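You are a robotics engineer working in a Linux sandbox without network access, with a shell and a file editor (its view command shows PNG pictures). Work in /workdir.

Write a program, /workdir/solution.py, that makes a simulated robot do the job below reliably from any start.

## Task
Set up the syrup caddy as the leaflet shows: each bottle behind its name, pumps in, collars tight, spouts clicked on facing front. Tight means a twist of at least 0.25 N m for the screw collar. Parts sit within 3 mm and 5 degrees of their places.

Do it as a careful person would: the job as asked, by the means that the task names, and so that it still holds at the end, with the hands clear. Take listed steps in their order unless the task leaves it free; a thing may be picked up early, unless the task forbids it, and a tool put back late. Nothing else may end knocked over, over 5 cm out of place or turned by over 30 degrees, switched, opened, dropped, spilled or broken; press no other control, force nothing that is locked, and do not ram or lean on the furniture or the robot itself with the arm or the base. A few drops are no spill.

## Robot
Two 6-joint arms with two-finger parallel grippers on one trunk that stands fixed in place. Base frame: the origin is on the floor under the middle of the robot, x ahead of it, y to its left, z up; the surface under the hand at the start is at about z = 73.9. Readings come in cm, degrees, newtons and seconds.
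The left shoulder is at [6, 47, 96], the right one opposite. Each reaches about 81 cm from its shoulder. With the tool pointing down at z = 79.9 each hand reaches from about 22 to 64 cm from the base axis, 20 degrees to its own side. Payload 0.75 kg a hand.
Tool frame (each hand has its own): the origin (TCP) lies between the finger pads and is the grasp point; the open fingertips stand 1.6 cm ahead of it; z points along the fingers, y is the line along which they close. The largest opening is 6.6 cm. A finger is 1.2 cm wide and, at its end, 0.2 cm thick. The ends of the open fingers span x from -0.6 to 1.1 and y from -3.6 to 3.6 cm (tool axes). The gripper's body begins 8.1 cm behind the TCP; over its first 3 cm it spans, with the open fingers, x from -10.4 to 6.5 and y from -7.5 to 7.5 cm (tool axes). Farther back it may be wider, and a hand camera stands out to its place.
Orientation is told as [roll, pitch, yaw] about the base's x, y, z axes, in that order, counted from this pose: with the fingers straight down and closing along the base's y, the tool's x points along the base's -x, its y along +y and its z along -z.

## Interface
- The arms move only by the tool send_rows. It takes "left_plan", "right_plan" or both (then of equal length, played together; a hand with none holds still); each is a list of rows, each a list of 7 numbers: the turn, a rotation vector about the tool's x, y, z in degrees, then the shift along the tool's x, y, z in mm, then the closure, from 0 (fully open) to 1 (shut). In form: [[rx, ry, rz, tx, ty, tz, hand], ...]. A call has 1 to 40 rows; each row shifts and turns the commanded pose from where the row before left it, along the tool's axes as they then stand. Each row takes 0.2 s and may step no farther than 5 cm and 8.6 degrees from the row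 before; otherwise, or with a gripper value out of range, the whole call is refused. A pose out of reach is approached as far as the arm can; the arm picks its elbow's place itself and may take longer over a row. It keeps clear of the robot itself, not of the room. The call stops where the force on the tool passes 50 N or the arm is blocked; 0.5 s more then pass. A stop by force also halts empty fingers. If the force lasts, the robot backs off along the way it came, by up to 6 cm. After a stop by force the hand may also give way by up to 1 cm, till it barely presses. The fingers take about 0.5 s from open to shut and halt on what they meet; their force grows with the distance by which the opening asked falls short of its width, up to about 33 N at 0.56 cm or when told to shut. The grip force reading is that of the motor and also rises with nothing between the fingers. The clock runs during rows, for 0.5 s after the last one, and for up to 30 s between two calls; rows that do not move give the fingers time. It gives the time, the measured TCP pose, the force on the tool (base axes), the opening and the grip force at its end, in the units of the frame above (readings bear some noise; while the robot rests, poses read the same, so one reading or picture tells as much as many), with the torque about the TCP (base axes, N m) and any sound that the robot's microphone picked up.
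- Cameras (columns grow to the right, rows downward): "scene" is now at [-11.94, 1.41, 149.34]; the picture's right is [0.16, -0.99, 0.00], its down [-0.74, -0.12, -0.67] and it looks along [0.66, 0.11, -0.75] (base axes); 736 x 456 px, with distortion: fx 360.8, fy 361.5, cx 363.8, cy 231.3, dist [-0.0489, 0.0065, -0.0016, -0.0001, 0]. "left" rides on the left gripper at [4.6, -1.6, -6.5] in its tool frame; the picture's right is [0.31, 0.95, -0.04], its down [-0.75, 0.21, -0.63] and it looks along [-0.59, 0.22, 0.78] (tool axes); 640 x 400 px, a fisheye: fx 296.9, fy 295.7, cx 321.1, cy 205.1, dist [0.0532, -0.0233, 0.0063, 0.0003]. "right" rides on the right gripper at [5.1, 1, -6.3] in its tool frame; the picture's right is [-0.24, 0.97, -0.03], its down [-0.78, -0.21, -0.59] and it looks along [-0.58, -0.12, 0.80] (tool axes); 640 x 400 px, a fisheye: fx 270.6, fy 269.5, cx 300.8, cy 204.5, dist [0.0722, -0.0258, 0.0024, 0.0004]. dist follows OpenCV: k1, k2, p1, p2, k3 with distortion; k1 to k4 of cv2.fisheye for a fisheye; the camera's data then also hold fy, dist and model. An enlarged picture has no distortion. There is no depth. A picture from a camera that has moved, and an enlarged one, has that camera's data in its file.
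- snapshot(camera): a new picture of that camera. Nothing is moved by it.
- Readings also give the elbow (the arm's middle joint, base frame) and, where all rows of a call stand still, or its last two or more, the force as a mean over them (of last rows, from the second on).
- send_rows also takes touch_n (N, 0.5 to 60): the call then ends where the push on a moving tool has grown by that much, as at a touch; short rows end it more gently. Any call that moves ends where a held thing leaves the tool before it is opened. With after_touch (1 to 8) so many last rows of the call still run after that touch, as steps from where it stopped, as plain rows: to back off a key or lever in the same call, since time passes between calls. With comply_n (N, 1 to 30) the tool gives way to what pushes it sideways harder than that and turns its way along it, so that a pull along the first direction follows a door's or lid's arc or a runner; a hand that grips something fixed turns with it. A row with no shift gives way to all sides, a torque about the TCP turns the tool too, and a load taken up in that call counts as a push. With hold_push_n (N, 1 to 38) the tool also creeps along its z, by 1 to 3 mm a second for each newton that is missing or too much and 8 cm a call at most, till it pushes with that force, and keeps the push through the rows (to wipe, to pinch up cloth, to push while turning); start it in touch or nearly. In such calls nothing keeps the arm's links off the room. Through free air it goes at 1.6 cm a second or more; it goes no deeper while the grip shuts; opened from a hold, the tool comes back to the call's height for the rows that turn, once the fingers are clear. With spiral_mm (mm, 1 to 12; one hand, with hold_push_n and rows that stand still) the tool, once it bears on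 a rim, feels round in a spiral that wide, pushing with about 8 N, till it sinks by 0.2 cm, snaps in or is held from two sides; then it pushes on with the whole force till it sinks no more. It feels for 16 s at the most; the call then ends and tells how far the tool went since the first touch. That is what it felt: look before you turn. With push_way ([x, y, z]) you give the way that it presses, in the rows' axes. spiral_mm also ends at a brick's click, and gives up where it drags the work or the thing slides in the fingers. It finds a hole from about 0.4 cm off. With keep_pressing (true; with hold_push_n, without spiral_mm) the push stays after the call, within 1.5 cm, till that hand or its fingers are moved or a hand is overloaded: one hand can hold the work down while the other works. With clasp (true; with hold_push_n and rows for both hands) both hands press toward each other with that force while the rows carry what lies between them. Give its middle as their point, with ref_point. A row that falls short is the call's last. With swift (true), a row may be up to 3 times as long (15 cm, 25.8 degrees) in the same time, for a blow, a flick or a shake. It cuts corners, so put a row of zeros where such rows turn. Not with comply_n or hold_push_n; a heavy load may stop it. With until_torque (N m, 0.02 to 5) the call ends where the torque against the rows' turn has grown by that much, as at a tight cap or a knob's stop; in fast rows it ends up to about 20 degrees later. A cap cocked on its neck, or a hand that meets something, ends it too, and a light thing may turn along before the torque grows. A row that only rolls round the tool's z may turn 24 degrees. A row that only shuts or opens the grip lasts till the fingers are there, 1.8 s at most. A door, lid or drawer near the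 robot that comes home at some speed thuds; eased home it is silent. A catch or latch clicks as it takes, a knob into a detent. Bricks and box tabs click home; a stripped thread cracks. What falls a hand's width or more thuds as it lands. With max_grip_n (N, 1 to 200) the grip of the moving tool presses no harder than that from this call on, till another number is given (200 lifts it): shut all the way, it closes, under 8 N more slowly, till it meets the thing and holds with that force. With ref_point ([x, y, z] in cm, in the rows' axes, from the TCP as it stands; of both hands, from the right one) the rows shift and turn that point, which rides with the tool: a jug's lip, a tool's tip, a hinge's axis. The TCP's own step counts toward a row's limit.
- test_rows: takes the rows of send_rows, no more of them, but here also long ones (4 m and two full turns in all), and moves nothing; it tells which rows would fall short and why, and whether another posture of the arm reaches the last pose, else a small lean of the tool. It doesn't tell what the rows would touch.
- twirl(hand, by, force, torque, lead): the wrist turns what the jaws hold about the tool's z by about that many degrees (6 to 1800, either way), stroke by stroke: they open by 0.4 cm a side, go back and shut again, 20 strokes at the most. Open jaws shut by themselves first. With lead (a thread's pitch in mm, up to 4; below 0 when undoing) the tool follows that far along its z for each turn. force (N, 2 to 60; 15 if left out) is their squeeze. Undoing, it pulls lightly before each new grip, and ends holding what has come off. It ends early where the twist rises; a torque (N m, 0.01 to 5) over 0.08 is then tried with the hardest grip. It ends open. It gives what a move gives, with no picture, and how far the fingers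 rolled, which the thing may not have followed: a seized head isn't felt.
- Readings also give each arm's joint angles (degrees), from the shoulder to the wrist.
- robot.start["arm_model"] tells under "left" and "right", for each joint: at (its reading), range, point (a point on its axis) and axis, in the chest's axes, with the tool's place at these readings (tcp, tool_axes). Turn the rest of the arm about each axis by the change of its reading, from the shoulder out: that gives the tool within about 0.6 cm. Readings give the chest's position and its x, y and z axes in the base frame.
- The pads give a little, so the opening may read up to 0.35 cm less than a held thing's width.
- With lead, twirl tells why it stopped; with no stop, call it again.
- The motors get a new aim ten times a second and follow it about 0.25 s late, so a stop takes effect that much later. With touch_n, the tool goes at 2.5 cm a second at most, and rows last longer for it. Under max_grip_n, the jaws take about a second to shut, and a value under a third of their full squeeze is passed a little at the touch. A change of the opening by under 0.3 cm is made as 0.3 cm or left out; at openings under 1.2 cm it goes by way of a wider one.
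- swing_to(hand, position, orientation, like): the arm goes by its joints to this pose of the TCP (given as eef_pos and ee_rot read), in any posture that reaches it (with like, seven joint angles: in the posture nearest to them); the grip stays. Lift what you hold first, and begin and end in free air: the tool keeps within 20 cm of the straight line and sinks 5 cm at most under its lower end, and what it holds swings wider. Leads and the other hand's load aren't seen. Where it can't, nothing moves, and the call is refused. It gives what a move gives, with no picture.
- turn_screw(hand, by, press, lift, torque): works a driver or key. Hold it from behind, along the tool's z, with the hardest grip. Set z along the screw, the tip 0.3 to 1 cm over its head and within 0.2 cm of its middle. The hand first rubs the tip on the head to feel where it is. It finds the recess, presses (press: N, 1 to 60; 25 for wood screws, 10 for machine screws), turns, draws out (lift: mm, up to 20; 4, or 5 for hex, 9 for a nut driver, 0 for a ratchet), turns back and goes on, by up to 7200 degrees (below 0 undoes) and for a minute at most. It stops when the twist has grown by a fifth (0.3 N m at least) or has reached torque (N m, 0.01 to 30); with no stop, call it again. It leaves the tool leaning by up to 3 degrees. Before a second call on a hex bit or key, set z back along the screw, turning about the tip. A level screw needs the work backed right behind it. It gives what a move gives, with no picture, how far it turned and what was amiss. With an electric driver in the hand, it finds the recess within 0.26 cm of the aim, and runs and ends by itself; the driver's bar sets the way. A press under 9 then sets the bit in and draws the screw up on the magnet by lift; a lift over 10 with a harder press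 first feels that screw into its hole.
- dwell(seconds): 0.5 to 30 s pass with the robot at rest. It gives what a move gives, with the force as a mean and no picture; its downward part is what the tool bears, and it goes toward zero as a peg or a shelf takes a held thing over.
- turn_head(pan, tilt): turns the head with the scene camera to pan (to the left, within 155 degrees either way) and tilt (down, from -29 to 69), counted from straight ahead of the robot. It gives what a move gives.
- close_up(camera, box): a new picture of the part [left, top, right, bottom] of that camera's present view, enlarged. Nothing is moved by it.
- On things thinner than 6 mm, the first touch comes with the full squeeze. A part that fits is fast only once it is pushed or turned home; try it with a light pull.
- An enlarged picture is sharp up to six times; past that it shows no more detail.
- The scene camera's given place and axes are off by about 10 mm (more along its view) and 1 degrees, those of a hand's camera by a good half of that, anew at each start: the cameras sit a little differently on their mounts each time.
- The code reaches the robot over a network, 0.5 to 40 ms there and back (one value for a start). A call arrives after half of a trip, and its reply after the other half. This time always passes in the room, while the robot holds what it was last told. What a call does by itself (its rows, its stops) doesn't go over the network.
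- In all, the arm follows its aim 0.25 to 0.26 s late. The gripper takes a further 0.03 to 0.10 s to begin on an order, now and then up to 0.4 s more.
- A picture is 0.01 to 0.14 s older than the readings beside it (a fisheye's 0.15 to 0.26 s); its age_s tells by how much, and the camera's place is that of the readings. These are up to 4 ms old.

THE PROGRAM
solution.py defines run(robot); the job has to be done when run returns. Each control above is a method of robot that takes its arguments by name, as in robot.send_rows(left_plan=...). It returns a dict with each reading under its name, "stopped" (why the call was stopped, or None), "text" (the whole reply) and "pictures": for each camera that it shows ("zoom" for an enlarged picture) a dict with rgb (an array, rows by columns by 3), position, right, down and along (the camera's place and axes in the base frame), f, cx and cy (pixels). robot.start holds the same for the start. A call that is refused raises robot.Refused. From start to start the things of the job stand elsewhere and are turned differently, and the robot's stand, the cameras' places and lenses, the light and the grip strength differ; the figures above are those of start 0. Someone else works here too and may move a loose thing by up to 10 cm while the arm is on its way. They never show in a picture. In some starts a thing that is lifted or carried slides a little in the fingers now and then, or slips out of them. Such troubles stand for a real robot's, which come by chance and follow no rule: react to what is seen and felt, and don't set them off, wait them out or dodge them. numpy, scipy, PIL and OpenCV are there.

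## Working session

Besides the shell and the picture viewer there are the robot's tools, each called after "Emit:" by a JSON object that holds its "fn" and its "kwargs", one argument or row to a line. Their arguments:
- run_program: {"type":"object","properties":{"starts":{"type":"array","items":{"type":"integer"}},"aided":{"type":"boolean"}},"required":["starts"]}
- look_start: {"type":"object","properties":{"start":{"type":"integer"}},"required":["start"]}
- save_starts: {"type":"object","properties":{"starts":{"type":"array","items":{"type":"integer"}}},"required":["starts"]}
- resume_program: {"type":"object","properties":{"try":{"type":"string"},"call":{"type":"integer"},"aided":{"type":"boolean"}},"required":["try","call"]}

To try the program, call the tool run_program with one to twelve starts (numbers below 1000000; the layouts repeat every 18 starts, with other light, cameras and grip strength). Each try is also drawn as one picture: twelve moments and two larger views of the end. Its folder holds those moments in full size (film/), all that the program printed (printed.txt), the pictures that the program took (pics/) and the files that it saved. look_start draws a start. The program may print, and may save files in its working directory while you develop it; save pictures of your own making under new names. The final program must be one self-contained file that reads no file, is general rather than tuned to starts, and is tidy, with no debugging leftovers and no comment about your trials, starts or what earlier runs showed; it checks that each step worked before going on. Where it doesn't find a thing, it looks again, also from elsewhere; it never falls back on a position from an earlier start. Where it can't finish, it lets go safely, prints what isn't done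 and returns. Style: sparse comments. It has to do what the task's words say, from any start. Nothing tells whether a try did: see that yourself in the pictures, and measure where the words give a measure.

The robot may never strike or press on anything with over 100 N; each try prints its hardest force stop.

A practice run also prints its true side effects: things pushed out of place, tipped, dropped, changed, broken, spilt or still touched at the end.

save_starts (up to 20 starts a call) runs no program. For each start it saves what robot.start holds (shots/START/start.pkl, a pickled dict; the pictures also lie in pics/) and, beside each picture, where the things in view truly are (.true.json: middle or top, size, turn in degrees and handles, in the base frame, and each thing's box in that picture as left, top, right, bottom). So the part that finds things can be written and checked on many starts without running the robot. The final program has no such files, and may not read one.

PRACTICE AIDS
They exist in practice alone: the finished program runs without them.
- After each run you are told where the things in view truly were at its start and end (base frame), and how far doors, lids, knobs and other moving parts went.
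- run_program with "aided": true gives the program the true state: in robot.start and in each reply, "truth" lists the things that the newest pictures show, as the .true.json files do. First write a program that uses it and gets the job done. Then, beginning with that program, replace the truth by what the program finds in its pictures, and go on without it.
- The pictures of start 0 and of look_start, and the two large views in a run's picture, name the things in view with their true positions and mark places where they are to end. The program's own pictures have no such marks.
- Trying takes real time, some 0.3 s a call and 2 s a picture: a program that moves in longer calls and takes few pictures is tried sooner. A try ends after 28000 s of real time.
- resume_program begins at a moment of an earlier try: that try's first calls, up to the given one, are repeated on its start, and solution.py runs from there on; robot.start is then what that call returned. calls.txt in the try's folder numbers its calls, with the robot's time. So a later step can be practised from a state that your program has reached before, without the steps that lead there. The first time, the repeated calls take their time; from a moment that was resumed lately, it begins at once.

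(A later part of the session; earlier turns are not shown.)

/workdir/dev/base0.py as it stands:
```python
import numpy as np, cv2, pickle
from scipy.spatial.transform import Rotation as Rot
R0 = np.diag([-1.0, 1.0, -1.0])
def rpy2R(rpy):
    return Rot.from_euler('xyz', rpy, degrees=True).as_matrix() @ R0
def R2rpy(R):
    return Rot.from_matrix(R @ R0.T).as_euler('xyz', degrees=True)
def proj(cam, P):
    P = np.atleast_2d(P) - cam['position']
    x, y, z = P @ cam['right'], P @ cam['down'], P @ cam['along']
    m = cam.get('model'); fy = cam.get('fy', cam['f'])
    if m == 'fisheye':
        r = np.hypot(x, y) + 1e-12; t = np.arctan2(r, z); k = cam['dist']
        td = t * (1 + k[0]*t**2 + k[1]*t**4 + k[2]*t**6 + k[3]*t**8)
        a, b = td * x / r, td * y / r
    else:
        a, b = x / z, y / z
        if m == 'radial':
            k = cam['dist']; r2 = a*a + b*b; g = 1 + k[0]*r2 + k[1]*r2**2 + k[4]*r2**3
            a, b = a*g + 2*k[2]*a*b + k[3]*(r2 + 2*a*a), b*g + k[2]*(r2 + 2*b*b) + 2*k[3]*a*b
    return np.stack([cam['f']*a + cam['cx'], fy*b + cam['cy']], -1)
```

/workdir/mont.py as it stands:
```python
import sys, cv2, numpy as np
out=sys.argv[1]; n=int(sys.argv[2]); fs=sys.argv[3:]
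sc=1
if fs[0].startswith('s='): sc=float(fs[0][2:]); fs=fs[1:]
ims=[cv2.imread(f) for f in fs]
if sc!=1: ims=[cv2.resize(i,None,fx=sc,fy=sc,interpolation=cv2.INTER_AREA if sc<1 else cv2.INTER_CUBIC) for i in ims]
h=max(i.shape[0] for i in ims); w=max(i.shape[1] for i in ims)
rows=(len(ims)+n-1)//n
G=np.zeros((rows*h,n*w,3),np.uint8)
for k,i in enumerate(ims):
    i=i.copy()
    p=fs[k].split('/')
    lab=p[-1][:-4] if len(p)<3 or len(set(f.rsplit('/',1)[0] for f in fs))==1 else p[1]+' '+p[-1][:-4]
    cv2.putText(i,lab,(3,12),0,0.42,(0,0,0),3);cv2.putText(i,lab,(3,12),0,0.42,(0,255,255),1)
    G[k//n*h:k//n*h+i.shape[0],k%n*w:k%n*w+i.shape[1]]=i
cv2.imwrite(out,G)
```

```bash
cd /workdir/runs/003_start0; head -60 printed.txt | cut -c1-170; ls pics; cd pics; python3 /workdir/mont.py /workdir/pics/a.png 2 $(ls *zoom.png); python3 /workdir/mont.py /workdir/pics/b.png 2 $(ls *right.png)
```

```text
swing 4.6 [34.57, -10.39, 91.3] [-1.2, 0.8, 0.4] [-2.9, -3.6, 0.1] 6.6 [52.1, 25.7, 0.0, 82.1, -0.1, 73.6, 51.7] None [] 2.8
zero 5.3 [34.59, -10.37, 91.28] [-1.2, 0.8, 0.4] [-3.2, -3.5, -0.4] 6.6 [52.1, 25.8, 0.0, 82.1, -0.1, 73.6, 51.7] None [] 3.9
zero 6.0 [34.59, -10.37, 91.28] [-1.2, 0.8, 0.4] [-2.5, -3.5, -0.5] 6.6 [52.1, 25.8, 0.0, 82.1, -0.1, 73.6, 51.7] None [] 4.5
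time_s: 6.0
left_eef_pos: [30.09, 49.87, 104.59]
left_ee_rot: [-0.1, 1.2, 0.1]
left_force: [3.9, -0.5, 1.8]
left_mean force: [3.28, 0.03, 1.26]
left_moment: [-0.04, 0.12, 0.01]
left_finger_gap: 6.6
left_grip_force: 0.1
left_joint angles: [-6.8, -21.2, 0.0, 114.1, 0.0, 88.3, -6.7]
left_elbow: [0.79, 46.41, 126.1]
right_eef_pos: [34.59, -10.37, 91.28]
right_ee_rot: [-1.2, 0.8, 0.4]
right_force: [-2.5, -3.5, -0.5]
right_mean force: [-2.72, -3.87, -0.11]
right_moment: [-0.06, 0.09, -0.02]
right_finger_gap: 6.6
right_grip_force: 0.1
right_joint angles: [52.1, 25.8, 0.0, 82.1, -0.1, 73.6, 51.7]
right_elbow: [17.27, -32.49, 120.39]
right joints allow a turn about the tool's z of: [120.0, -220.0]
chest position: [-0.0, -0.01, 95.98]
chest axes: [[1.0, 0.0, 0.0], [0.0, 1.0, 0.0], [0.0, 0.0, 1.0]]
head pan, tilt: [-5.0, 50.0]
ax3 1 6.8 [34.61, -10.35, 91.28] [-1.1, 0.7, 0.3] [-1.5, -1.5, 0.0] 6.6 [52.1, 25.8, 0.0, 82.1, -0.1, 73.5, 51.8] None [] 6.2
ax3 1 7.5 [34.61, -10.34, 91.28] [-1.1, 0.7, 0.2] [-1.7, -1.3, 0.9] 6.6 [52.1, 25.8, 0.0, 82.1, -0.1, 73.5, 51.9] None [] 6.7
ax3 1 8.2 [34.59, -10.33, 91.27] [-1.1, 0.7, 0.1] [-0.5, -0.1, 1.0] 6.6 [52.1, 25.8, 0.0, 82.1, -0.1, 73.5, 52.0] None [] 7.2
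ax3 1 8.9 [34.59, -10.28, 91.27] [-1.0, 0.6, 0.1] [0.6, 0.8, 0.8] 6.6 [52.1, 25.8, 0.0, 82.1, -0.1, 73.3, 52.0] None [] 7.7
ax3 1 9.7 [34.58, -10.24, 91.29] [-1.0, 0.6, 0.1] [0.0, 0.6, 1.0] 6.6 [52.2, 25.8, 0.0, 82.1, -0.1, 73.3, 52.0] None [] 8.1
ax3 1 10.4 [34.45, -10.3, 91.13] [-1.1, 0.7, 0.1] [2.0, 1.0, 0.4] 6.6 [52.3, 25.8, 0.0, 82.3, -0.1, 73.3, 52.1] None [] 9.0
ax3 -1 11.1 [34.45, -10.3, 91.13] [-1.1, 0.7, 0.1] [0.5, 1.0, -0.4] 6.6 [52.3, 25.8, 0.0, 82.3, -0.1, 73.3, 52.1] None [] 9.4
ax3 -1 11.8 [34.45, -10.3, 91.13] [-1.1, 0.7, 0.1] [-0.9, -0.1, -0.6] 6.6 [52.3, 25.8, 0.0, 82.3, -0.1, 73.3, 52.1] None [] 9.9
ax3 -1 12.5 [34.45, -10.3, 91.13] [-1.1, 0.7, 0.1] [-1.7, -1.4, 0.0] 6.6 [52.3, 25.8, 0.0, 82.3, -0.1, 73.3, 52.1] None [] 10.3
ax3 -1 13.2 [34.44, -10.31, 91.13] [-1.2, 0.8, 0.1] [-2.4, -2.6, -0.6] 6.6 [52.3, 25.8, 0.0, 82.3, -0.1, 73.3, 52.1] None [] 10.8
ax3 -1 13.9 [34.5, -10.25, 91.26] [-1.1, 0.7, 0.1] [-2.3, -3.9, -0.9] 6.6 [52.3, 25.8, 0.0, 82.1, -0.1, 73.4, 52.1] None [] 11.3
ax3 -1 14.7 [34.64, -10.26, 91.35] [-1.0, 0.6, 0.1] [-3.1, -3.6, -0.5] 6.6 [52.1, 25.8, 0.0, 81.9, -0.1, 73.5, 52.0] None [] 11.7
ax3 10 15.4 [34.01, -10.16, 90.95] [-1.4, 0.9, 0.2] [3.0, 3.0, -0.1] 6.6 [52.8, 25.8, 0.0, 82.7, -0.1, 73.1, 52.5] None [] 12.2
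ax3 -10 16.1 [34.66, -10.35, 91.31] [-1.0, 0.7, 0.0] [-3.3, -4.2, -1.2] 6.6 [52.0, 25.8, 0.0, 82.0, -0.1, 73.5, 52.0] None [] 13.0
ax4 1 16.8 [34.77, -10.18, 91.32] [-1.0, 0.6, 0.0] [-2.7, -3.1, -1.2] 6.6 [52.0, 26.1, 0.0, 81.5, -0.1, 73.6, 52.0] None [] 13.4
ax4 1 17.5 [34.78, -10.18, 91.32] [-1.0, 0.6, 0.0] [-3.6, -3.9, -0.5] 6.6 [52.0, 26.1, 0.0, 81.5, -0.1, 73.6, 52.0] None [] 13.9
ax4 1 18.2 [34.84, -10.13, 91.34] [-1.0, 0.6, 0.0] [-4.0, -4.1, -1.0] 6.6 [52.0, 26.2, 0.0, 81.2, -0.1, 73.7, 52.0] None [] 14.3
ax4 1 18.9 [34.87, -10.09, 91.36] [-0.9, 0.6, 0.0] [-2.7, -5.1, -0.7] 6.6 [52.0, 26.3, 0.0, 81.0, -0.1, 73.8, 52.0] None [] 14.7
ax4 1 19.6 [34.94, -9.97, 91.37] [-1.0, 0.6, 0.1] [-3.3, -4.2, 0.2] 6.6 [52.0, 26.5, 0.0, 80.6, -0.1, 74.0, 52.0] None [] 15.2
ax4 1 20.4 [34.87, -9.84, 91.29] [-1.0, 0.6, 0.1] [-2.7, -4.6, 0.0] 6.6 [52.2, 26.7, 0.0, 80.5, -0.1, 74.0, 52.0] None [] 15.6
ax4 -1 21.1 [34.87, -9.84, 91.29] [-1.0, 0.6, 0.1] [-3.1, -3.3, -0.5] 6.6 [52.2, 26.7, 0.0, 80.5, -0.1, 74.0, 52.0] None [] 16.1
ax4 -1 21.8 [34.87, -9.84, 91.29] [-1.0, 0.6, 0.1] [-1.1, -1.0, -0.2] 6.6 [52.2, 26.7, 0.0, 80.5, -0.1, 74.0, 52.0] None [] 16.8
ax4 -1 22.5 [34.87, -9.84, 91.29] [-1.0, 0.6, 0.1] [0.7, 0.5, 0.0] 6.6 [52.2, 26.7, 0.0, 80.5, -0.1, 74.0, 52.0] None [] 17.2
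ax4 -1 23.2 [34.87, -9.84, 91.26] [-1.0, 0.6, 0.1] [1.7, 3.0, 0.9] 6.6 [52.2, 26.7, 0.0, 80.5, -0.1, 73.9, 52.0] None [] 17.7
ax4 -1 23.9 [34.88, -9.89, 91.19] [-1.0, 0.6, 0.1] [2.4, 3.1, 1.4] 6.6 [52.1, 26.7, 0.0, 80.7, -0.1, 73.8, 52.0] None [] 18.1
ax4 -1 24.6 [34.81, -10.07, 90.96] [-1.3, 0.8, 0.1] [2.4, 3.4, -0.2] 6.6 [52.1, 26.7, 0.0, 81.1, -0.1, 73.7, 52.0] None [] 18.6
ax4 10 25.3 [34.86, -9.5, 91.24] [-1.0, 0.6, 0.2] [-2.3, -3.5, 0.0] 6.6 [52.5, 27.3, 0.0, 79.6, -0.1, 74.3, 52.3] None [] 19.0
ax4 -10 26.1 [34.81, -10.05, 90.55] [-1.6, 1.1, 0.1] [3.3, 4.4, 0.2] 6.6 [52.1, 27.3, 0.0, 81.0, -0.1, 73.7, 52.0] None [] 19.5
ax5 1 26.8 [34.77, -10.13, 90.43] [-1.7, 1.2, 0.1] [3.6, 4.7, -0.7] 6.6 [52.1, 27.3, 0.0, 81.2, -0.1, 73.6, 51.9] None [] 19.9
ax5 1 27.5 [34.8, -10.09, 90.41] [-1.6, 1.1, 0.1] [3.6, 3.7, -0.5] 6.6 [52.1, 27.3, 0.0, 81.2, -0.1, 73.4, 51.9] None [] 20.6
ax5 1 28.2 [34.8, -10.09, 90.4] [-1.6, 1.1, 0.1] [3.2, 3.2, 0.5] 6.6 [52.1, 27.3, 0.0, 81.2, -0.1, 73.4, 51.9] None [] 21.0
ax5 1 28.9 [34.77, -10.15, 90.25] [-1.6, 1.1, 0.1] [3.7, 4.6, -0.7] 6.6 [52.1, 27.3, 0.0, 81.5, -0.1, 73.1, 51.9] None [] 21.5
ax5 1 29.6 [34.78, -10.14, 90.24] [-1.6, 1.1, 0.1] [2.3, 4.1, 0.3] 6.6 [52.1, 27.3, 0.0, 81.6, -0.1, 73.1, 51.9] None [] 21.9
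ax5 1 30.3 [34.73, -10.18, 90.14] [-1.6, 1.1, 0.1] [2.9, 3.8, -0.4] 6.6 [52.1, 27.3, 0.0, 81.8, -0.1, 72.8, 51.9] None [] 22.3
000_left.json
000_left.png
000_right.json
000_right.png
000_scene.json
000_scene.png
004_scene.json
004_scene.png
007_zoom.json
007_zoom.png
008_right.json
008_right.png
057_right.json
057_right.png
060_right.json
060_right.png
061_zoom.json
061_zoom.png
063_zoom.json
063_zoom.png
065_zoom.json
065_zoom.png
068_zoom.json
068_zoom.png
```

View /workdir/pics/a.png

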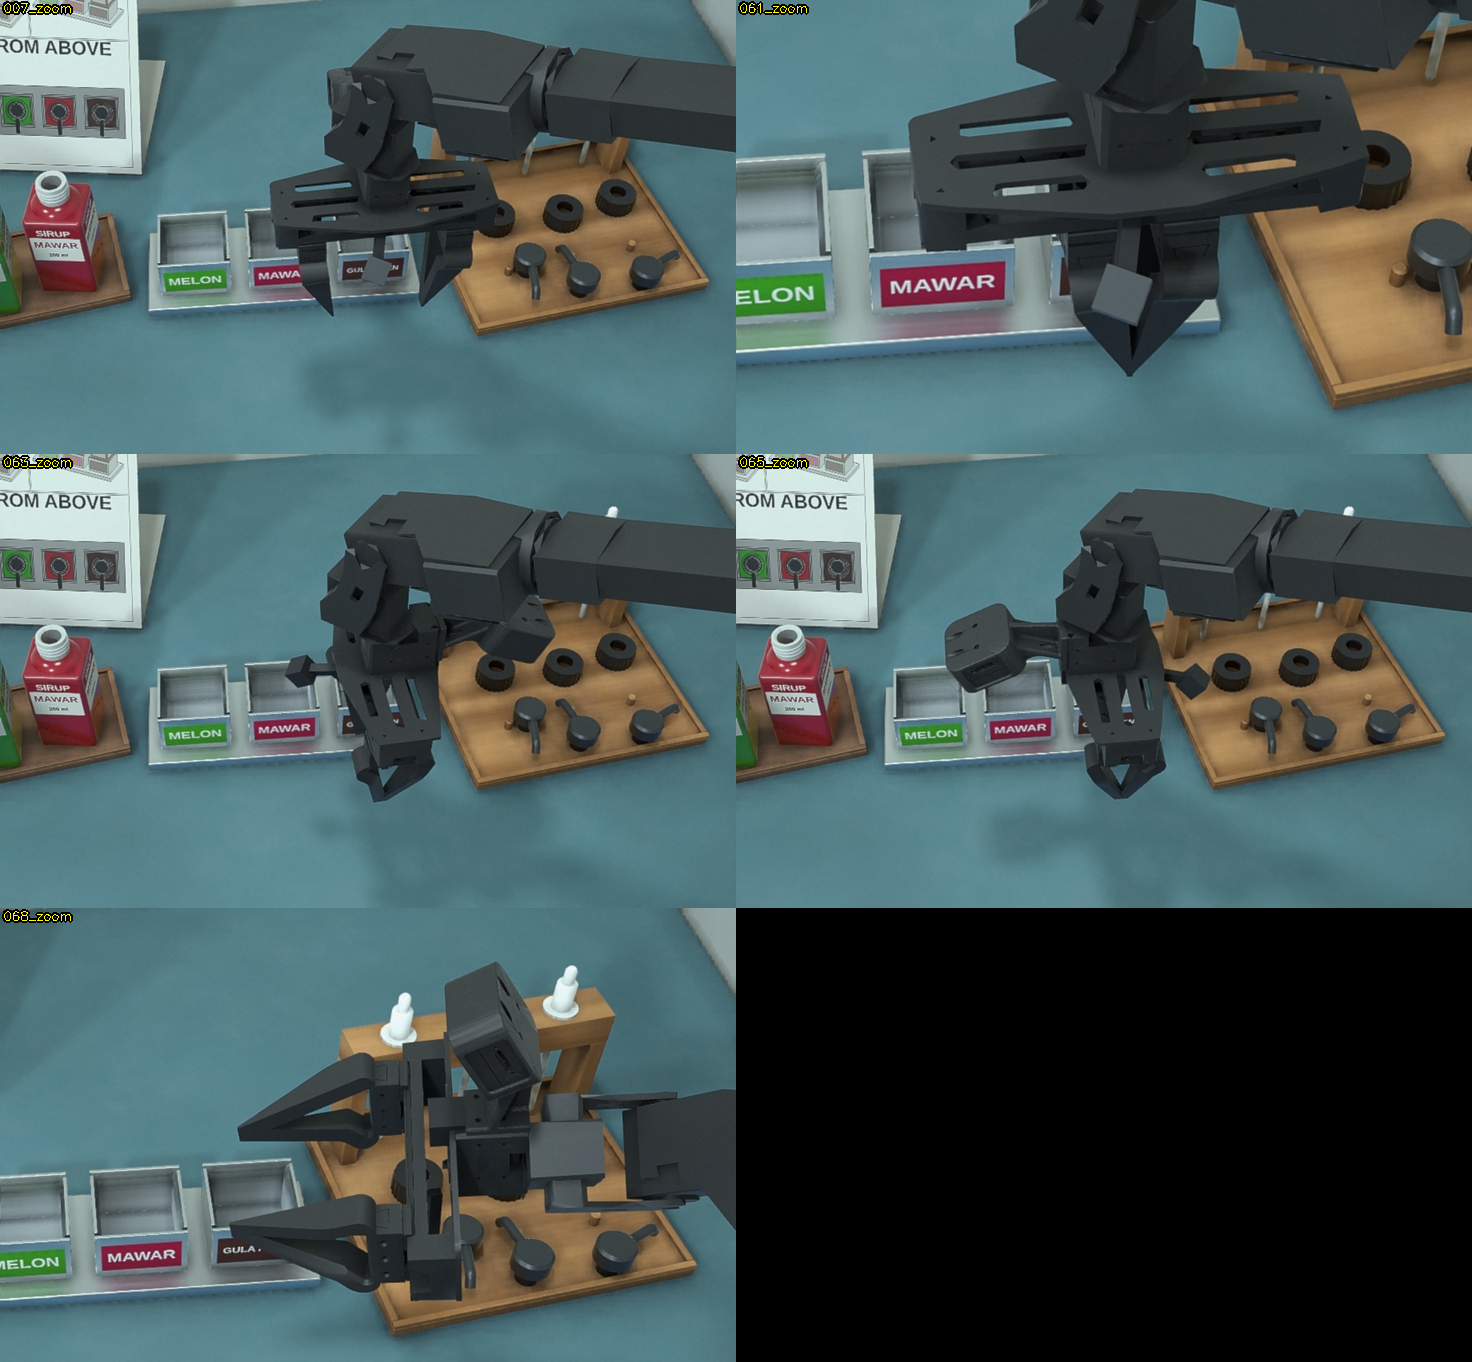

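View /workdir/pics/b.png

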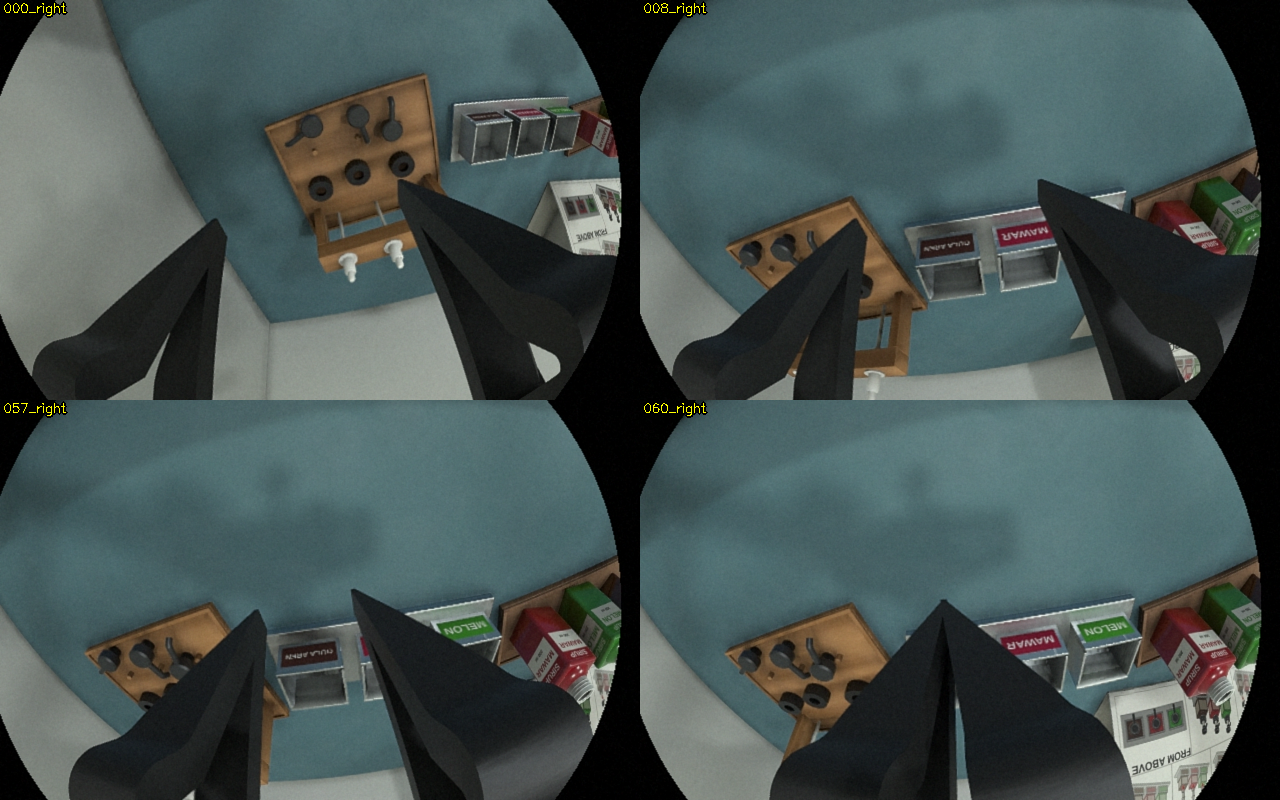

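```bash
cd /workdir; cat > dev/kin0.py <<'E'
def rotm(v):
    return cv2.Rodrigues(np.asarray(v, float))[0]
def rotv(R):
    return Rot.from_matrix(R).as_rotvec()
class Chain:
    def __init__(s, m, chest):
        use = [0, 1, 3, 4, 5, 6]
        s.q0 = np.radians(m['at'])[use]; s.lim = np.radians(m['range'])[use]
        s.pt = np.array(m['point'])[use] + chest
        s.ax = np.array(m['axis'])[use]; s.ax /= np.linalg.norm(s.ax, axis=1)[:, None]
        s.p0 = np.array(m['tcp']) + chest
        u, _, vt = np.linalg.svd(np.array(m['tool_axes']).T); s.R0 = u @ vt
    def fk(s, q):
        R, t = np.eye(3), np.zeros(3); P = []; A = []
        for i in range(6):
            P.append(R @ s.pt[i] + t); A.append(R @ s.ax[i])
            r = rotm(s.ax[i] * (q[i] - s.q0[i]))
            t = t + R @ (s.pt[i] - r @ s.pt[i]); R = R @ r
        p = R @ s.p0 + t; P = np.array(P); A = np.array(A)
        return p, R @ s.R0, np.vstack([np.cross(A, p - P).T, A.T]), P
    def ik(s, p, R, q):
        q = np.array(q, float)
        for _ in range(60):
            a, B, J, _ = s.fk(q)
            e = np.r_[p - a, 20 * rotv(R @ B.T)]
            if np.abs(e).max() < 1e-4: break
            J = J * np.array([1,1,1,20,20,20])[:, None]
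            d = np.linalg.solve(J.T @ J + 0.01 * np.eye(6), J.T @ e)
            q = q + d * min(1, 0.3 / np.abs(d).max())
        return q, np.abs(e).max()
E
cat > t.py <<'E'
exec(open('dev/base0.py').read()); exec(open('dev/kin0.py').read())
import re
np.set_printoptions(precision=2,suppress=True,linewidth=170)
d=pickle.load(open('shots/0/start.pkl','rb'))
c=Chain(d['arm_model']['right'],np.array(d['chest position']))
print(c.R0, rpy2R(d['right_ee_rot']))
pc=np.array([35,-10,92.]);Rc=R0
for l in open('runs/003_start0/printed.txt'):
    if not (l.startswith('ax') or l.startswith('zero')): continue
    L=[eval(x) for x in re.findall(r'\[[^\]]*\]',l)]
    if l.startswith('ax'):
        a=int(l[2])-3; pc=pc+Rc[:,a]*float(l.split()[1])/10
    q=np.radians(L[3])[[0,1,3,4,5,6]]
    p,R,J,_=c.fk(q)
    qm,_=c.ik(np.array(L[0]),rpy2R(L[1]),q)
    qc,_=c.ik(pc,Rc,q)
    print(l[:8],p-L[0],np.degrees(qm),np.degrees(qc-qm))
E
python3 t.py
```

```text
[[-1.   -0.   -0.01]
 [-0.    1.   -0.01]
 [ 0.01 -0.01 -1.  ]] [[-1.   -0.   -0.01]
 [-0.    1.   -0.01]
 [ 0.01 -0.01 -1.  ]]
zero 5.3 [-0.02 -0.02 -0.07] [52.09 25.78 81.99 -0.09 73.69 51.65] [-0.17 -0.34 -0.89  0.12 -0.21  0.21]
zero 6.0 [-0.02 -0.02 -0.07] [52.09 25.78 81.99 -0.09 73.69 51.65] [-0.17 -0.34 -0.89  0.12 -0.21  0.21]
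ax3 1 6. [-0.02 -0.01 -0.07] [52.09 25.74 82.06 -0.1  73.53 51.76] [-0.07 -0.42 -0.76  0.14 -0.12  0.19]
ax3 1 7. [-0.02 -0.02 -0.07] [52.1  25.75 82.03 -0.1  73.54 51.86] [ 0.02 -0.55 -0.54  0.13 -0.2   0.18]
ax3 1 8. [ 0.   -0.03 -0.06] [52.12 25.75 82.06 -0.1  73.51 51.99] [ 0.09 -0.67 -0.37  0.13 -0.25  0.16]
ax3 1 8. [ 0.04 -0.02 -0.06] [52.17 25.73 82.09 -0.11 73.36 52.04] [ 0.14 -0.77 -0.21  0.15 -0.18  0.2 ]
ax3 1 9. [-0.01 -0.01 -0.08] [52.21 25.77 81.99 -0.11 73.43 52.08] [ 0.2  -0.92  0.07  0.15 -0.31  0.26]
ax3 1 10 [-0.01  0.02 -0.02] [52.28 25.72 82.39 -0.09 73.21 52.15] [ 0.22 -0.99 -0.14  0.13 -0.17  0.29]
ax3 -1 1 [-0.01  0.02 -0.02] [52.28 25.72 82.39 -0.09 73.21 52.15] [ 0.12 -0.87 -0.33  0.13 -0.1   0.19]
ax3 -1 1 [-0.01  0.02 -0.02] [52.28 25.72 82.39 -0.09 73.21 52.15] [ 0.03 -0.75 -0.52  0.13 -0.03  0.1 ]
ax3 -1 1 [-0.01  0.02 -0.02] [52.28 25.72 82.39 -0.09 73.21 52.15] [-0.07 -0.64 -0.71  0.13  0.05 -0.  ]
ax3 -1 1 [ 0.    0.03 -0.02] [52.27 25.79 82.28 -0.08 73.39 52.13] [-0.16 -0.59 -0.79  0.11 -0.06 -0.08]
ax3 -1 1 [-0.02  0.02 -0.05] [52.27 25.77 82.04 -0.09 73.51 52.13] [-0.25 -0.46 -0.74  0.13 -0.1  -0.18]
ax3 -1 1 [ 0.01 -0.02 -0.04] [52.13 25.77 81.86 -0.12 73.55 52.01] [-0.21 -0.34 -0.75  0.15 -0.07 -0.15]
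ax3 10 1 [ 0.03  0.01 -0.04] [52.82 25.77 82.67 -0.11 73.24 52.59] [ 0.07 -1.5   0.32  0.14 -0.48  0.24]
ax3 -10  [ 0.03 -0.02 -0.05] [52.01 25.73 82.02 -0.03 73.5  51.96] [-0.09 -0.29 -0.91  0.07 -0.02 -0.1 ]
ax4 1 16 [ 0.04 -0.04 -0.06] [52.07 26.06 81.44 -0.11 73.68 52.04] [-0.07 -0.48 -0.58  0.15 -0.1  -0.11]
ax4 1 17 [ 0.03 -0.04 -0.06] [52.06 26.07 81.42 -0.11 73.68 52.03] [ 0.01 -0.34 -0.81  0.15 -0.01 -0.02]
ax4 1 18 [ 0.03  0.   -0.01] [52.04 26.21 81.17 -0.11 73.81 52.01] [ 0.11 -0.32 -0.8   0.15 -0.04  0.07]
ax4 1 18 [ 0.04  0.01 -0.02] [52.01 26.24 81.07 -0.05 73.79 51.97] [ 0.21 -0.2  -0.96  0.08  0.08  0.19]
ax4 1 19 [ 0.04 -0.02  0.01] [52.06 26.55 80.54 -0.12 74.09 51.93] [ 0.23 -0.35 -0.68  0.15 -0.12  0.29]
ax4 1 20 [ 0.   -0.02 -0.03] [52.23 26.71 80.44 -0.11 74.04 52.1 ] [ 0.14 -0.36 -0.82  0.15  0.03  0.21]
ax4 -1 2 [ 0.   -0.02 -0.03] [52.23 26.71 80.44 -0.11 74.04 52.1 ] [ 0.07 -0.52 -0.57  0.15 -0.07  0.13]
ax4 -1 2 [ 0.   -0.02 -0.03] [52.23 26.71 80.44 -0.11 74.04 52.1 ] [-0.01 -0.67 -0.32  0.15 -0.17  0.06]
ax4 -1 2 [ 0.   -0.02 -0.03] [52.23 26.71 80.44 -0.11 74.04 52.1 ] [-0.08 -0.82 -0.07  0.15 -0.27 -0.02]
ax4 -1 2 [0.02 0.   0.  ] [52.23 26.73 80.47 -0.11 73.99 52.1 ] [-0.15 -0.99  0.15  0.15 -0.31 -0.09]
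ax4 -1 2 [ 0.04 -0.05 -0.03] [52.18 26.7  80.64 -0.11 73.83 52.05] [-0.18 -1.12  0.22  0.15 -0.26 -0.12]
ax4 -1 2 [ 0.   -0.    0.01] [52.12 26.73 81.07 -0.14 73.75 52.  ] [-0.2  -1.3   0.04  0.18 -0.26 -0.15]
ax4 10 2 [-0.    0.02 -0.02] [52.49 27.24 79.65 -0.11 74.29 52.26] [ 0.17 -0.28 -1.06  0.14  0.18  0.34]
ax4 -10  [ 0.   -0.03 -0.02] [52.12 27.29 80.96 -0.09 73.71 51.97] [-0.2  -1.86  0.15  0.12 -0.23 -0.12]
ax5 1 26 [ 0.  0. -0.] [52.09 27.3  81.2  -0.07 73.61 51.94] [-0.17 -1.81  0.01  0.11 -0.29 -0.08]
ax5 1 27 [0.01 0.02 0.01] [52.1  27.31 81.21 -0.09 73.44 51.95] [-0.18 -1.76  0.11  0.12 -0.28 -0.1 ]
ax5 1 28 [0.01 0.02 0.02] [52.1  27.32 81.22 -0.09 73.42 51.95] [-0.18 -1.71  0.2   0.12 -0.43 -0.1 ]
ax5 1 28 [0.01 0.04 0.03] [52.08 27.29 81.57 -0.09 73.1  51.94] [-0.16 -1.62 -0.04  0.12 -0.27 -0.08]
ax5 1 29 [-0.03 -0.01 -0.01] [52.08 27.32 81.54 -0.09 73.1  51.94] [-0.16 -1.6   0.09  0.12 -0.43 -0.08]
ax5 1 30 [ 0.02  0.03 -0.01] [52.1  27.27 81.83 -0.09 72.87 51.95] [-0.18 -1.49 -0.09  0.12 -0.36 -0.1 ]
ax5 -1 3 [ 0.07 -0.    0.01] [52.06 27.28 81.86 -0.09 72.83 51.92] [-0.14 -1.55 -0.23  0.13 -0.16 -0.07]
ax5 -1 3 [ 0.07 -0.    0.01] [52.06 27.28 81.86 -0.09 72.83 51.92] [-0.14 -1.61 -0.33  0.13  0.   -0.07]
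ax5 -1 3 [ 0.06 -0.02  0.01] [52.07 27.33 81.77 -0.07 73.   51.92] [-0.15 -1.72 -0.34  0.11 -0.01 -0.06]
ax5 -1 3 [ 0.05 -0.01  0.  ] [52.07 27.28 81.84 -0.12 73.2  51.93] [-0.15 -1.73 -0.52  0.15 -0.04 -0.07]
ax5 -1 3 [ 0.06 -0.    0.  ] [52.06 27.28 81.85 -0.1  73.34 51.91] [-0.14 -1.79 -0.63  0.14 -0.02 -0.05]
ax5 -1 3 [ 0.06 -0.02  0.01] [52.06 27.33 81.76 -0.09 73.51 51.91] [-0.14 -1.9  -0.65  0.12 -0.03 -0.05]
ax5 10 3 [ 0.04 -0.03 -0.  ] [52.05 27.3  82.09 -0.06 72.21 51.9 ] [-0.12 -1.28  0.05  0.1  -0.35 -0.05]
ax5 -10  [ 0.02 -0.04 -0.01] [52.05 27.32 81.84 -0.09 73.44 51.89] [-0.13 -1.89 -0.73  0.12  0.04 -0.04]
```

Emit:
{"fn": "save_starts", "kwargs": {
  "starts": [18,19,20,36,54,1005,1006,1007,2008,2009,2010,3011,3012,3013,40014,40015,40016,500017,500018,500019]
}}

```text
shots/18: start.pkl, pics/000_scene.true.json, pics/000_right.true.json, pics/000_left.true.json
shots/19: start.pkl, pics/000_scene.true.json, pics/000_right.true.json, pics/000_left.true.json
shots/20: start.pkl, pics/000_scene.true.json, pics/000_right.true.json, pics/000_left.true.json
shots/36: start.pkl, pics/000_scene.true.json, pics/000_right.true.json, pics/000_left.true.json
shots/54: start.pkl, pics/000_scene.true.json, pics/000_right.true.json, pics/000_left.true.json
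shots/1005: start.pkl, pics/000_scene.true.json, pics/000_right.true.json, pics/000_left.true.json
shots/1006: start.pkl, pics/000_scene.true.json, pics/000_right.true.json, pics/000_left.true.json
shots/1007: start.pkl, pics/000_scene.true.json, pics/000_right.true.json, pics/000_left.true.json
shots/2008: start.pkl, pics/000_scene.true.json, pics/000_right.true.json, pics/000_left.true.json
shots/2009: start.pkl, pics/000_scene.true.json, pics/000_right.true.json, pics/000_left.true.json
shots/2010: start.pkl, pics/000_scene.true.json, pics/000_right.true.json, pics/000_left.true.json
shots/3011: start.pkl, pics/000_scene.true.json, pics/000_right.true.json, pics/000_left.true.json
shots/3012: start.pkl, pics/000_scene.true.json, pics/000_right.true.json, pics/000_left.true.json
shots/3013: start.pkl, pics/000_scene.true.json, pics/000_right.true.json, pics/000_left.true.json
shots/40014: start.pkl, pics/000_scene.true.json, pics/000_right.true.json, pics/000_left.true.json
shots/40015: start.pkl, pics/000_scene.true.json, pics/000_right.true.json, pics/000_left.true.json
shots/40016: start.pkl, pics/000_scene.true.json, pics/000_right.true.json, pics/000_left.true.json
shots/500017: start.pkl, pics/000_scene.true.json, pics/000_right.true.json, pics/000_left.true.json
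shots/500018: start.pkl, pics/000_scene.true.json, pics/000_right.true.json, pics/000_left.true.json
shots/500019: start.pkl, pics/000_scene.true.json, pics/000_right.true.json, pics/000_left.true.json
```

```bash
cd /workdir; cat > t.py <<'E'
import pickle, json, numpy as np, cv2, os
np.set_printoptions(precision=2,suppress=True,linewidth=170)
exec(open('dev/base0.py').read())
S=sorted(map(int,os.listdir('shots')),key=lambda s:(s%18,s))
ims=[]
for s in S:
    d=pickle.load(open(f'shots/{s}/start.pkl','rb'))
    t=json.load(open(f'shots/{s}/pics/000_scene.true.json'))['things']
    c=[x for x in t if x['name']=='syrup caddy'][0]
    o=''
    for h in('left','right'):
        R=rpy2R(d[h+'_ee_rot']); cam=d['pictures'][h]
        o+=f" {R.T@(cam['position']-d[h+'_eef_pos'])} {R.T@cam['along']} {cam['f']:.0f}"
    print(s%18,s,c['centre'],c['size'][0],c['yaw'],max(x.get('tilt',0) for x in t),[x['yaw'] for x in t if 'spout' in x['name']][:1],d['pictures']['scene']['f'],o, set(x['name'] for x in t)-{'syrup caddy','screw collar','pump spout','syrup pump','pump stand','bottle board','melon syrup bottle','rose syrup bottle','palm sugar syrup bottle'} or '')
    if s>=18:
        cam=d['pictures']['scene'];u,v=proj(cam,np.array([54,-5,80.]))[0].astype(int)
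        im=cv2.getRectSubPix(cam['rgb'],(380,190),(float(u),float(v)));ims.append(im)
cv2.imwrite('pics/a.png',np.vstack([np.hstack(ims[i*4:i*4+4]) for i in range(5)])[...,::-1])
E
python3 t.py
```

```text
0 0 [51.6, -4.4, 76.5] 25.8 -90.0 0 [-94.0] 360.8  [ 4.64 -1.56 -6.31] [-0.59  0.22  0.78] 297 [ 5.25  0.86 -6.37] [-0.58 -0.12  0.8 ] 271 
0 18 [51.6, -4.4, 76.5] 25.8 -90.0 0 [-94.0] 308.4  [ 4.71 -1.7  -6.47] [-0.62  0.18  0.76] 266 [ 4.56  0.98 -6.44] [-0.56 -0.2   0.81] 278 
0 36 [51.6, -4.3, 76.5] 25.8 -90.0 0 [-94.0] 315.4  [ 5.11 -1.85 -6.18] [-0.55  0.16  0.82] 270 [ 5.35  0.77 -6.78] [-0.58 -0.1   0.81] 268 
0 54 [51.6, -4.4, 76.5] 25.8 -90.0 0 [-94.0] 340.4  [ 4.47 -1.82 -6.05] [-0.58  0.18  0.79] 294 [ 5.27  1.77 -6.43] [-0.52 -0.16  0.84] 274 
0 40014 [51.6, -4.4, 76.5] 25.8 -90.0 0 [-94.0] 320.9  [ 5.28 -0.99 -6.42] [-0.63  0.15  0.76] 298 [ 4.46  1.14 -6.37] [-0.64 -0.18  0.75] 291 
1 1 [54.5, -9.9, 76.3] 25.1 -71.0 0 [68.0] 378.1  [ 4.96 -1.58 -6.59] [-0.59  0.09  0.8 ] 272 [ 4.66  1.19 -6.45] [-0.53 -0.17  0.83] 299 
1 19 [54.5, -9.9, 76.3] 25.1 -71.0 0 [68.0] 316.2  [ 5.08 -1.89 -6.05] [-0.57  0.18  0.8 ] 291 [ 5.48  1.4  -6.68] [-0.62 -0.13  0.77] 278 
1 40015 [54.5, -9.9, 76.3] 25.1 -71.0 0 [68.0] 387.0  [ 4.52 -1.8  -5.88] [-0.57  0.14  0.81] 273 [ 5.17  1.11 -6.25] [-0.62 -0.19  0.76] 297 
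2 2 [48.8, -7.4, 75.7] 25.6 -106.0 0 [161.0] 318.3  [ 5.36 -0.99 -6.48] [-0.62  0.21  0.76] 269 [ 5.4   1.56 -6.68] [-0.5  -0.17  0.85] 269 
2 20 [48.8, -7.4, 75.7] 25.6 -106.0 0 [161.0] 311.9  [ 4.63 -1.04 -6.08] [-0.58  0.21  0.79] 268 [ 5.49  1.8  -6.66] [-0.55 -0.14  0.82] 272 
2 40016 [48.8, -7.4, 75.7] 25.6 -106.0 0 [161.0] 373.8  [ 4.56 -1.82 -6.38] [-0.51  0.2   0.84] 280 [ 5.29  0.9  -6.25] [-0.62 -0.17  0.76] 266 
3 3 [52.2, -5.3, 76.4] 26.0 -97.0 0 [149.0] 331.7  [ 5.21 -1.51 -6.44] [-0.51  0.19  0.84] 275 [ 5.05  1.32 -6.59] [-0.59 -0.14  0.8 ] 272 
4 4 [49.5, -3.0, 75.6] 25.1 -100.0 0 [116.0] 334.1  [ 4.8  -1.48 -6.08] [-0.52  0.14  0.84] 291 [ 5.51  0.85 -6.78] [-0.61 -0.23  0.76] 294 
5 5 [54.0, -10.2, 76.3] 23.0 -72.0 0 [83.0] 305.9  [ 4.84 -0.62 -6.17] [-0.62  0.23  0.75] 270 [ 5.43  1.37 -6.82] [-0.58 -0.16  0.8 ] 300 
5 3011 [54.0, -10.2, 76.3] 23.0 -72.0 0 [83.0] 369.9  [ 5.47 -0.82 -6.12] [-0.62  0.13  0.78] 277 [ 5.61  1.5  -6.83] [-0.55 -0.21  0.81] 275 
6 6 [56.1, -9.1, 77.4] 25.0 -72.0 0 [94.0] 275.3  [ 5.39 -1.4  -6.47] [-0.61  0.16  0.78] 278 [ 4.74  1.27 -6.7 ] [-0.62 -0.19  0.76] 286 
6 3012 [56.1, -9.1, 77.4] 25.0 -73.0 0 [94.0] 416.2  [ 5.36 -2.17 -6.14] [-0.62  0.14  0.77] 280 [ 5.35  0.66 -6.33] [-0.55 -0.09  0.83] 281 
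7 7 [52.7, -6.4, 76.1] 24.2 -79.0 0 [90.0] 301.7  [ 4.76 -1.83 -6.45] [-0.62  0.09  0.78] 271 [ 5.05  1.36 -6.78] [-0.59 -0.2   0.78] 275 
7 3013 [52.7, -6.4, 76.1] 24.2 -79.0 0 [90.0] 314.0  [ 4.33 -1.61 -6.12] [-0.63  0.12  0.77] 286 [ 5.25  1.24 -6.78] [-0.63 -0.14  0.76] 296 
8 8 [58.8, -5.4, 76.3] 23.6 -90.0 0 [145.0] 342.6  [ 4.77 -0.78 -6.05] [-0.52  0.11  0.85] 278 [ 5.51  0.74 -6.43] [-0.62 -0.16  0.77] 295 
9 9 [52.7, -10.5, 75.8] 25.9 -82.0 5 [93.0] 345.4  [ 4.78 -0.76 -6.11] [-0.64  0.11  0.76] 273 [ 5.55  1.36 -6.53] [-0.56 -0.18  0.81] 291 
10 10 [50.3, -5.0, 76.2] 24.5 -64.0 0 [105.0] 309.7  [ 4.74 -0.75 -6.09] [-0.61  0.1   0.79] 294 [ 5.18  1.4  -6.65] [-0.54 -0.19  0.82] 288 
10 2008 [50.3, -5.0, 76.2] 24.5 -64.0 0 [105.0] 345.3  [ 4.83 -1.75 -6.13] [-0.59  0.2   0.78] 296 [ 4.8   0.62 -6.53] [-0.51 -0.2   0.84] 288 
11 11 [52.2, -1.1, 77.2] 25.9 -98.0 0 [97.0] 305.7  [ 5.64 -1.01 -6.49] [-0.6   0.23  0.76] 294 [ 4.99  1.32 -6.69] [-0.57 -0.19  0.8 ] 265 
11 2009 [52.2, -1.1, 77.2] 25.9 -98.0 0 [97.0] 296.0  [ 4.75 -1.16 -6.5 ] [-0.58  0.16  0.8 ] 295 [ 5.43  1.67 -6.81] [-0.54 -0.2   0.82] 287 
12 12 [53.5, -2.8, 77.1] 23.0 -88.0 0 [155.0] 325.1  [ 5.49 -0.85 -6.38] [-0.58  0.18  0.79] 286 [ 4.73  1.5  -6.34] [-0.54 -0.2   0.82] 295 
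12 2010 [53.5, -2.8, 77.1] 23.0 -88.0 0 [155.0] 397.7  [ 4.89 -0.97 -6.17] [-0.56  0.2   0.8 ] 268 [ 5.18  1.44 -6.81] [-0.53 -0.17  0.83] 276 
13 13 [52.1, -4.2, 77.3] 24.1 -97.0 0 [94.0] 314.8  [ 4.79 -1.67 -6.32] [-0.54  0.14  0.83] 296 [ 5.32  0.86 -6.68] [-0.61 -0.21  0.77] 295 
13 500017 [52.1, -4.2, 77.3] 24.1 -97.0 0 [94.0] 411.7  [ 4.74 -1.98 -6.16] [-0.58  0.14  0.8 ] 288 [ 4.77  1.15 -6.74] [-0.55 -0.21  0.81] 278 
14 14 [52.0, -11.3, 76.9] 24.0 -86.0 0 [75.0] 297.7  [ 5.2  -1.62 -6.41] [-0.61  0.13  0.78] 281 [ 4.75  1.59 -6.67] [-0.54 -0.14  0.83] 260 {'napkin'}
14 500018 [52.0, -11.3, 76.9] 24.0 -86.0 0 [75.0] 379.3  [ 4.82 -1.7  -6.45] [-0.58  0.16  0.8 ] 270 [ 5.25  0.72 -6.31] [-0.55 -0.1   0.83] 256 
15 15 [56.7, -4.7, 77.3] 25.4 -93.0 0 [96.0] 341.6  [ 5.01 -1.75 -6.13] [-0.61  0.14  0.78] 272 [ 4.88  1.61 -6.68] [-0.63 -0.19  0.76] 279 
15 1005 [56.7, -4.7, 77.3] 25.4 -93.0 0 [96.0] 363.3  [ 5.19 -1.28 -6.08] [-0.61  0.19  0.77] 269 [ 5.21  1.84 -6.62] [-0.52 -0.2   0.83] 286 
15 500019 [56.7, -4.7, 77.3] 25.4 -93.0 0 [96.0] 371.4  [ 4.8  -1.38 -6.24] [-0.53  0.07  0.85] 288 [ 5.03  1.47 -6.77] [-0.54 -0.13  0.83] 274 
16 16 [59.7, -6.2, 76.8] 24.3 -80.0 0 [-102.0] 327.7  [ 4.98 -1.99 -6.36] [-0.57  0.09  0.82] 268 [ 5.11  0.58 -6.29] [-0.61 -0.21  0.76] 292 
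16 1006 [59.7, -6.2, 76.8] 24.3 -80.0 0 [-102.0] 285.9  [ 5.29 -1.29 -6.04] [-0.51  0.15  0.84] 288 [ 5.54  0.73 -6.52] [-0.61 -0.16  0.78] 284 
17 17 [55.7, -6.6, 76.2] 23.5 -70.0 0 [118.0] 332.3  [ 4.66 -1.23 -6.34] [-0.6  0.1  0.8] 261 [ 5.31  1.5  -6.68] [-0.63 -0.1   0.77] 291 
17 1007 [55.7, -6.6, 76.2] 23.5 -70.0 0 [118.0] 331.0  [ 5.66 -1.19 -6.61] [-0.54  0.13  0.83] 278 [ 5.36  1.02 -6.3 ] [-0.56 -0.2   0.8 ] 288 
```

View /workdir/pics/a.png

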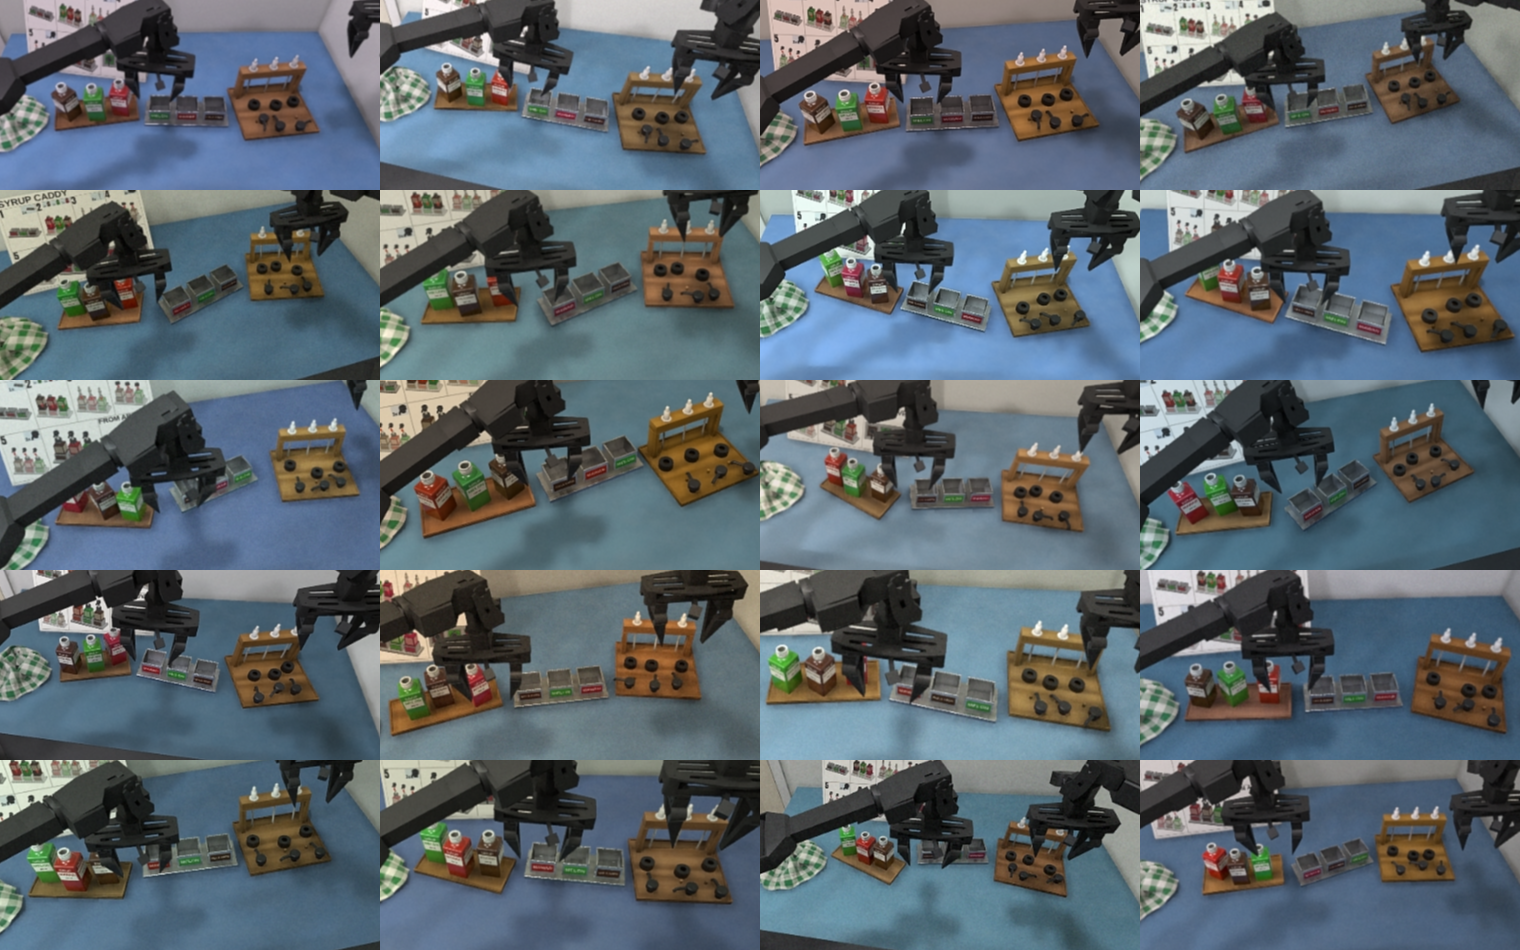

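```bash
cd /workdir; cat dev/base0.py > solution.py; cat >> solution.py <<'E'
def run(robot):
    import time
    t0=time.time()
    r = robot.swing_to(hand='left', position=[28,55,105], orientation=[0,0,0])
    r = robot.swing_to(hand='right', position=[24,-50,105], orientation=[0,0,0])
    r = robot.turn_head(pan=-3, tilt=48)
    r = robot.snapshot(camera='scene')
    cam = r['pictures']['scene']
    tr = r['truth']
    out={'truth':tr,'scene':cam}
    def zoom(name, P, w):
        P=np.array(P, float)
        u, v = proj(cam, P)[0]
        w = w*cam['f']/((P-cam['position'])@cam['along'])
        q = robot.close_up(camera='scene', box=[int(u-w), int(v-w*.62), int(u+w), int(v+w*.62)])
        out[name]=q['pictures']['zoom']
    def mean(n): return np.mean([t['centre'] for t in tr if any(t['name'].endswith(k) for k in n)],0)
    zoom('caddy', mean(['caddy']), 16)
    zoom('bottles', mean(['syrup bottle']), 18)
    zoom('pumps', mean(['syrup pump']), 16)
    zoom('tray', mean(['collar','spout']), 16)
    zoom('wideL', [50,14,78], 32)
    zoom('wideR', [50,-24,78], 32)
    pickle.dump(out,open('data.pkl','wb'))
    print(t0%10000, time.time()%10000)
E
```

```text
(no output)
```

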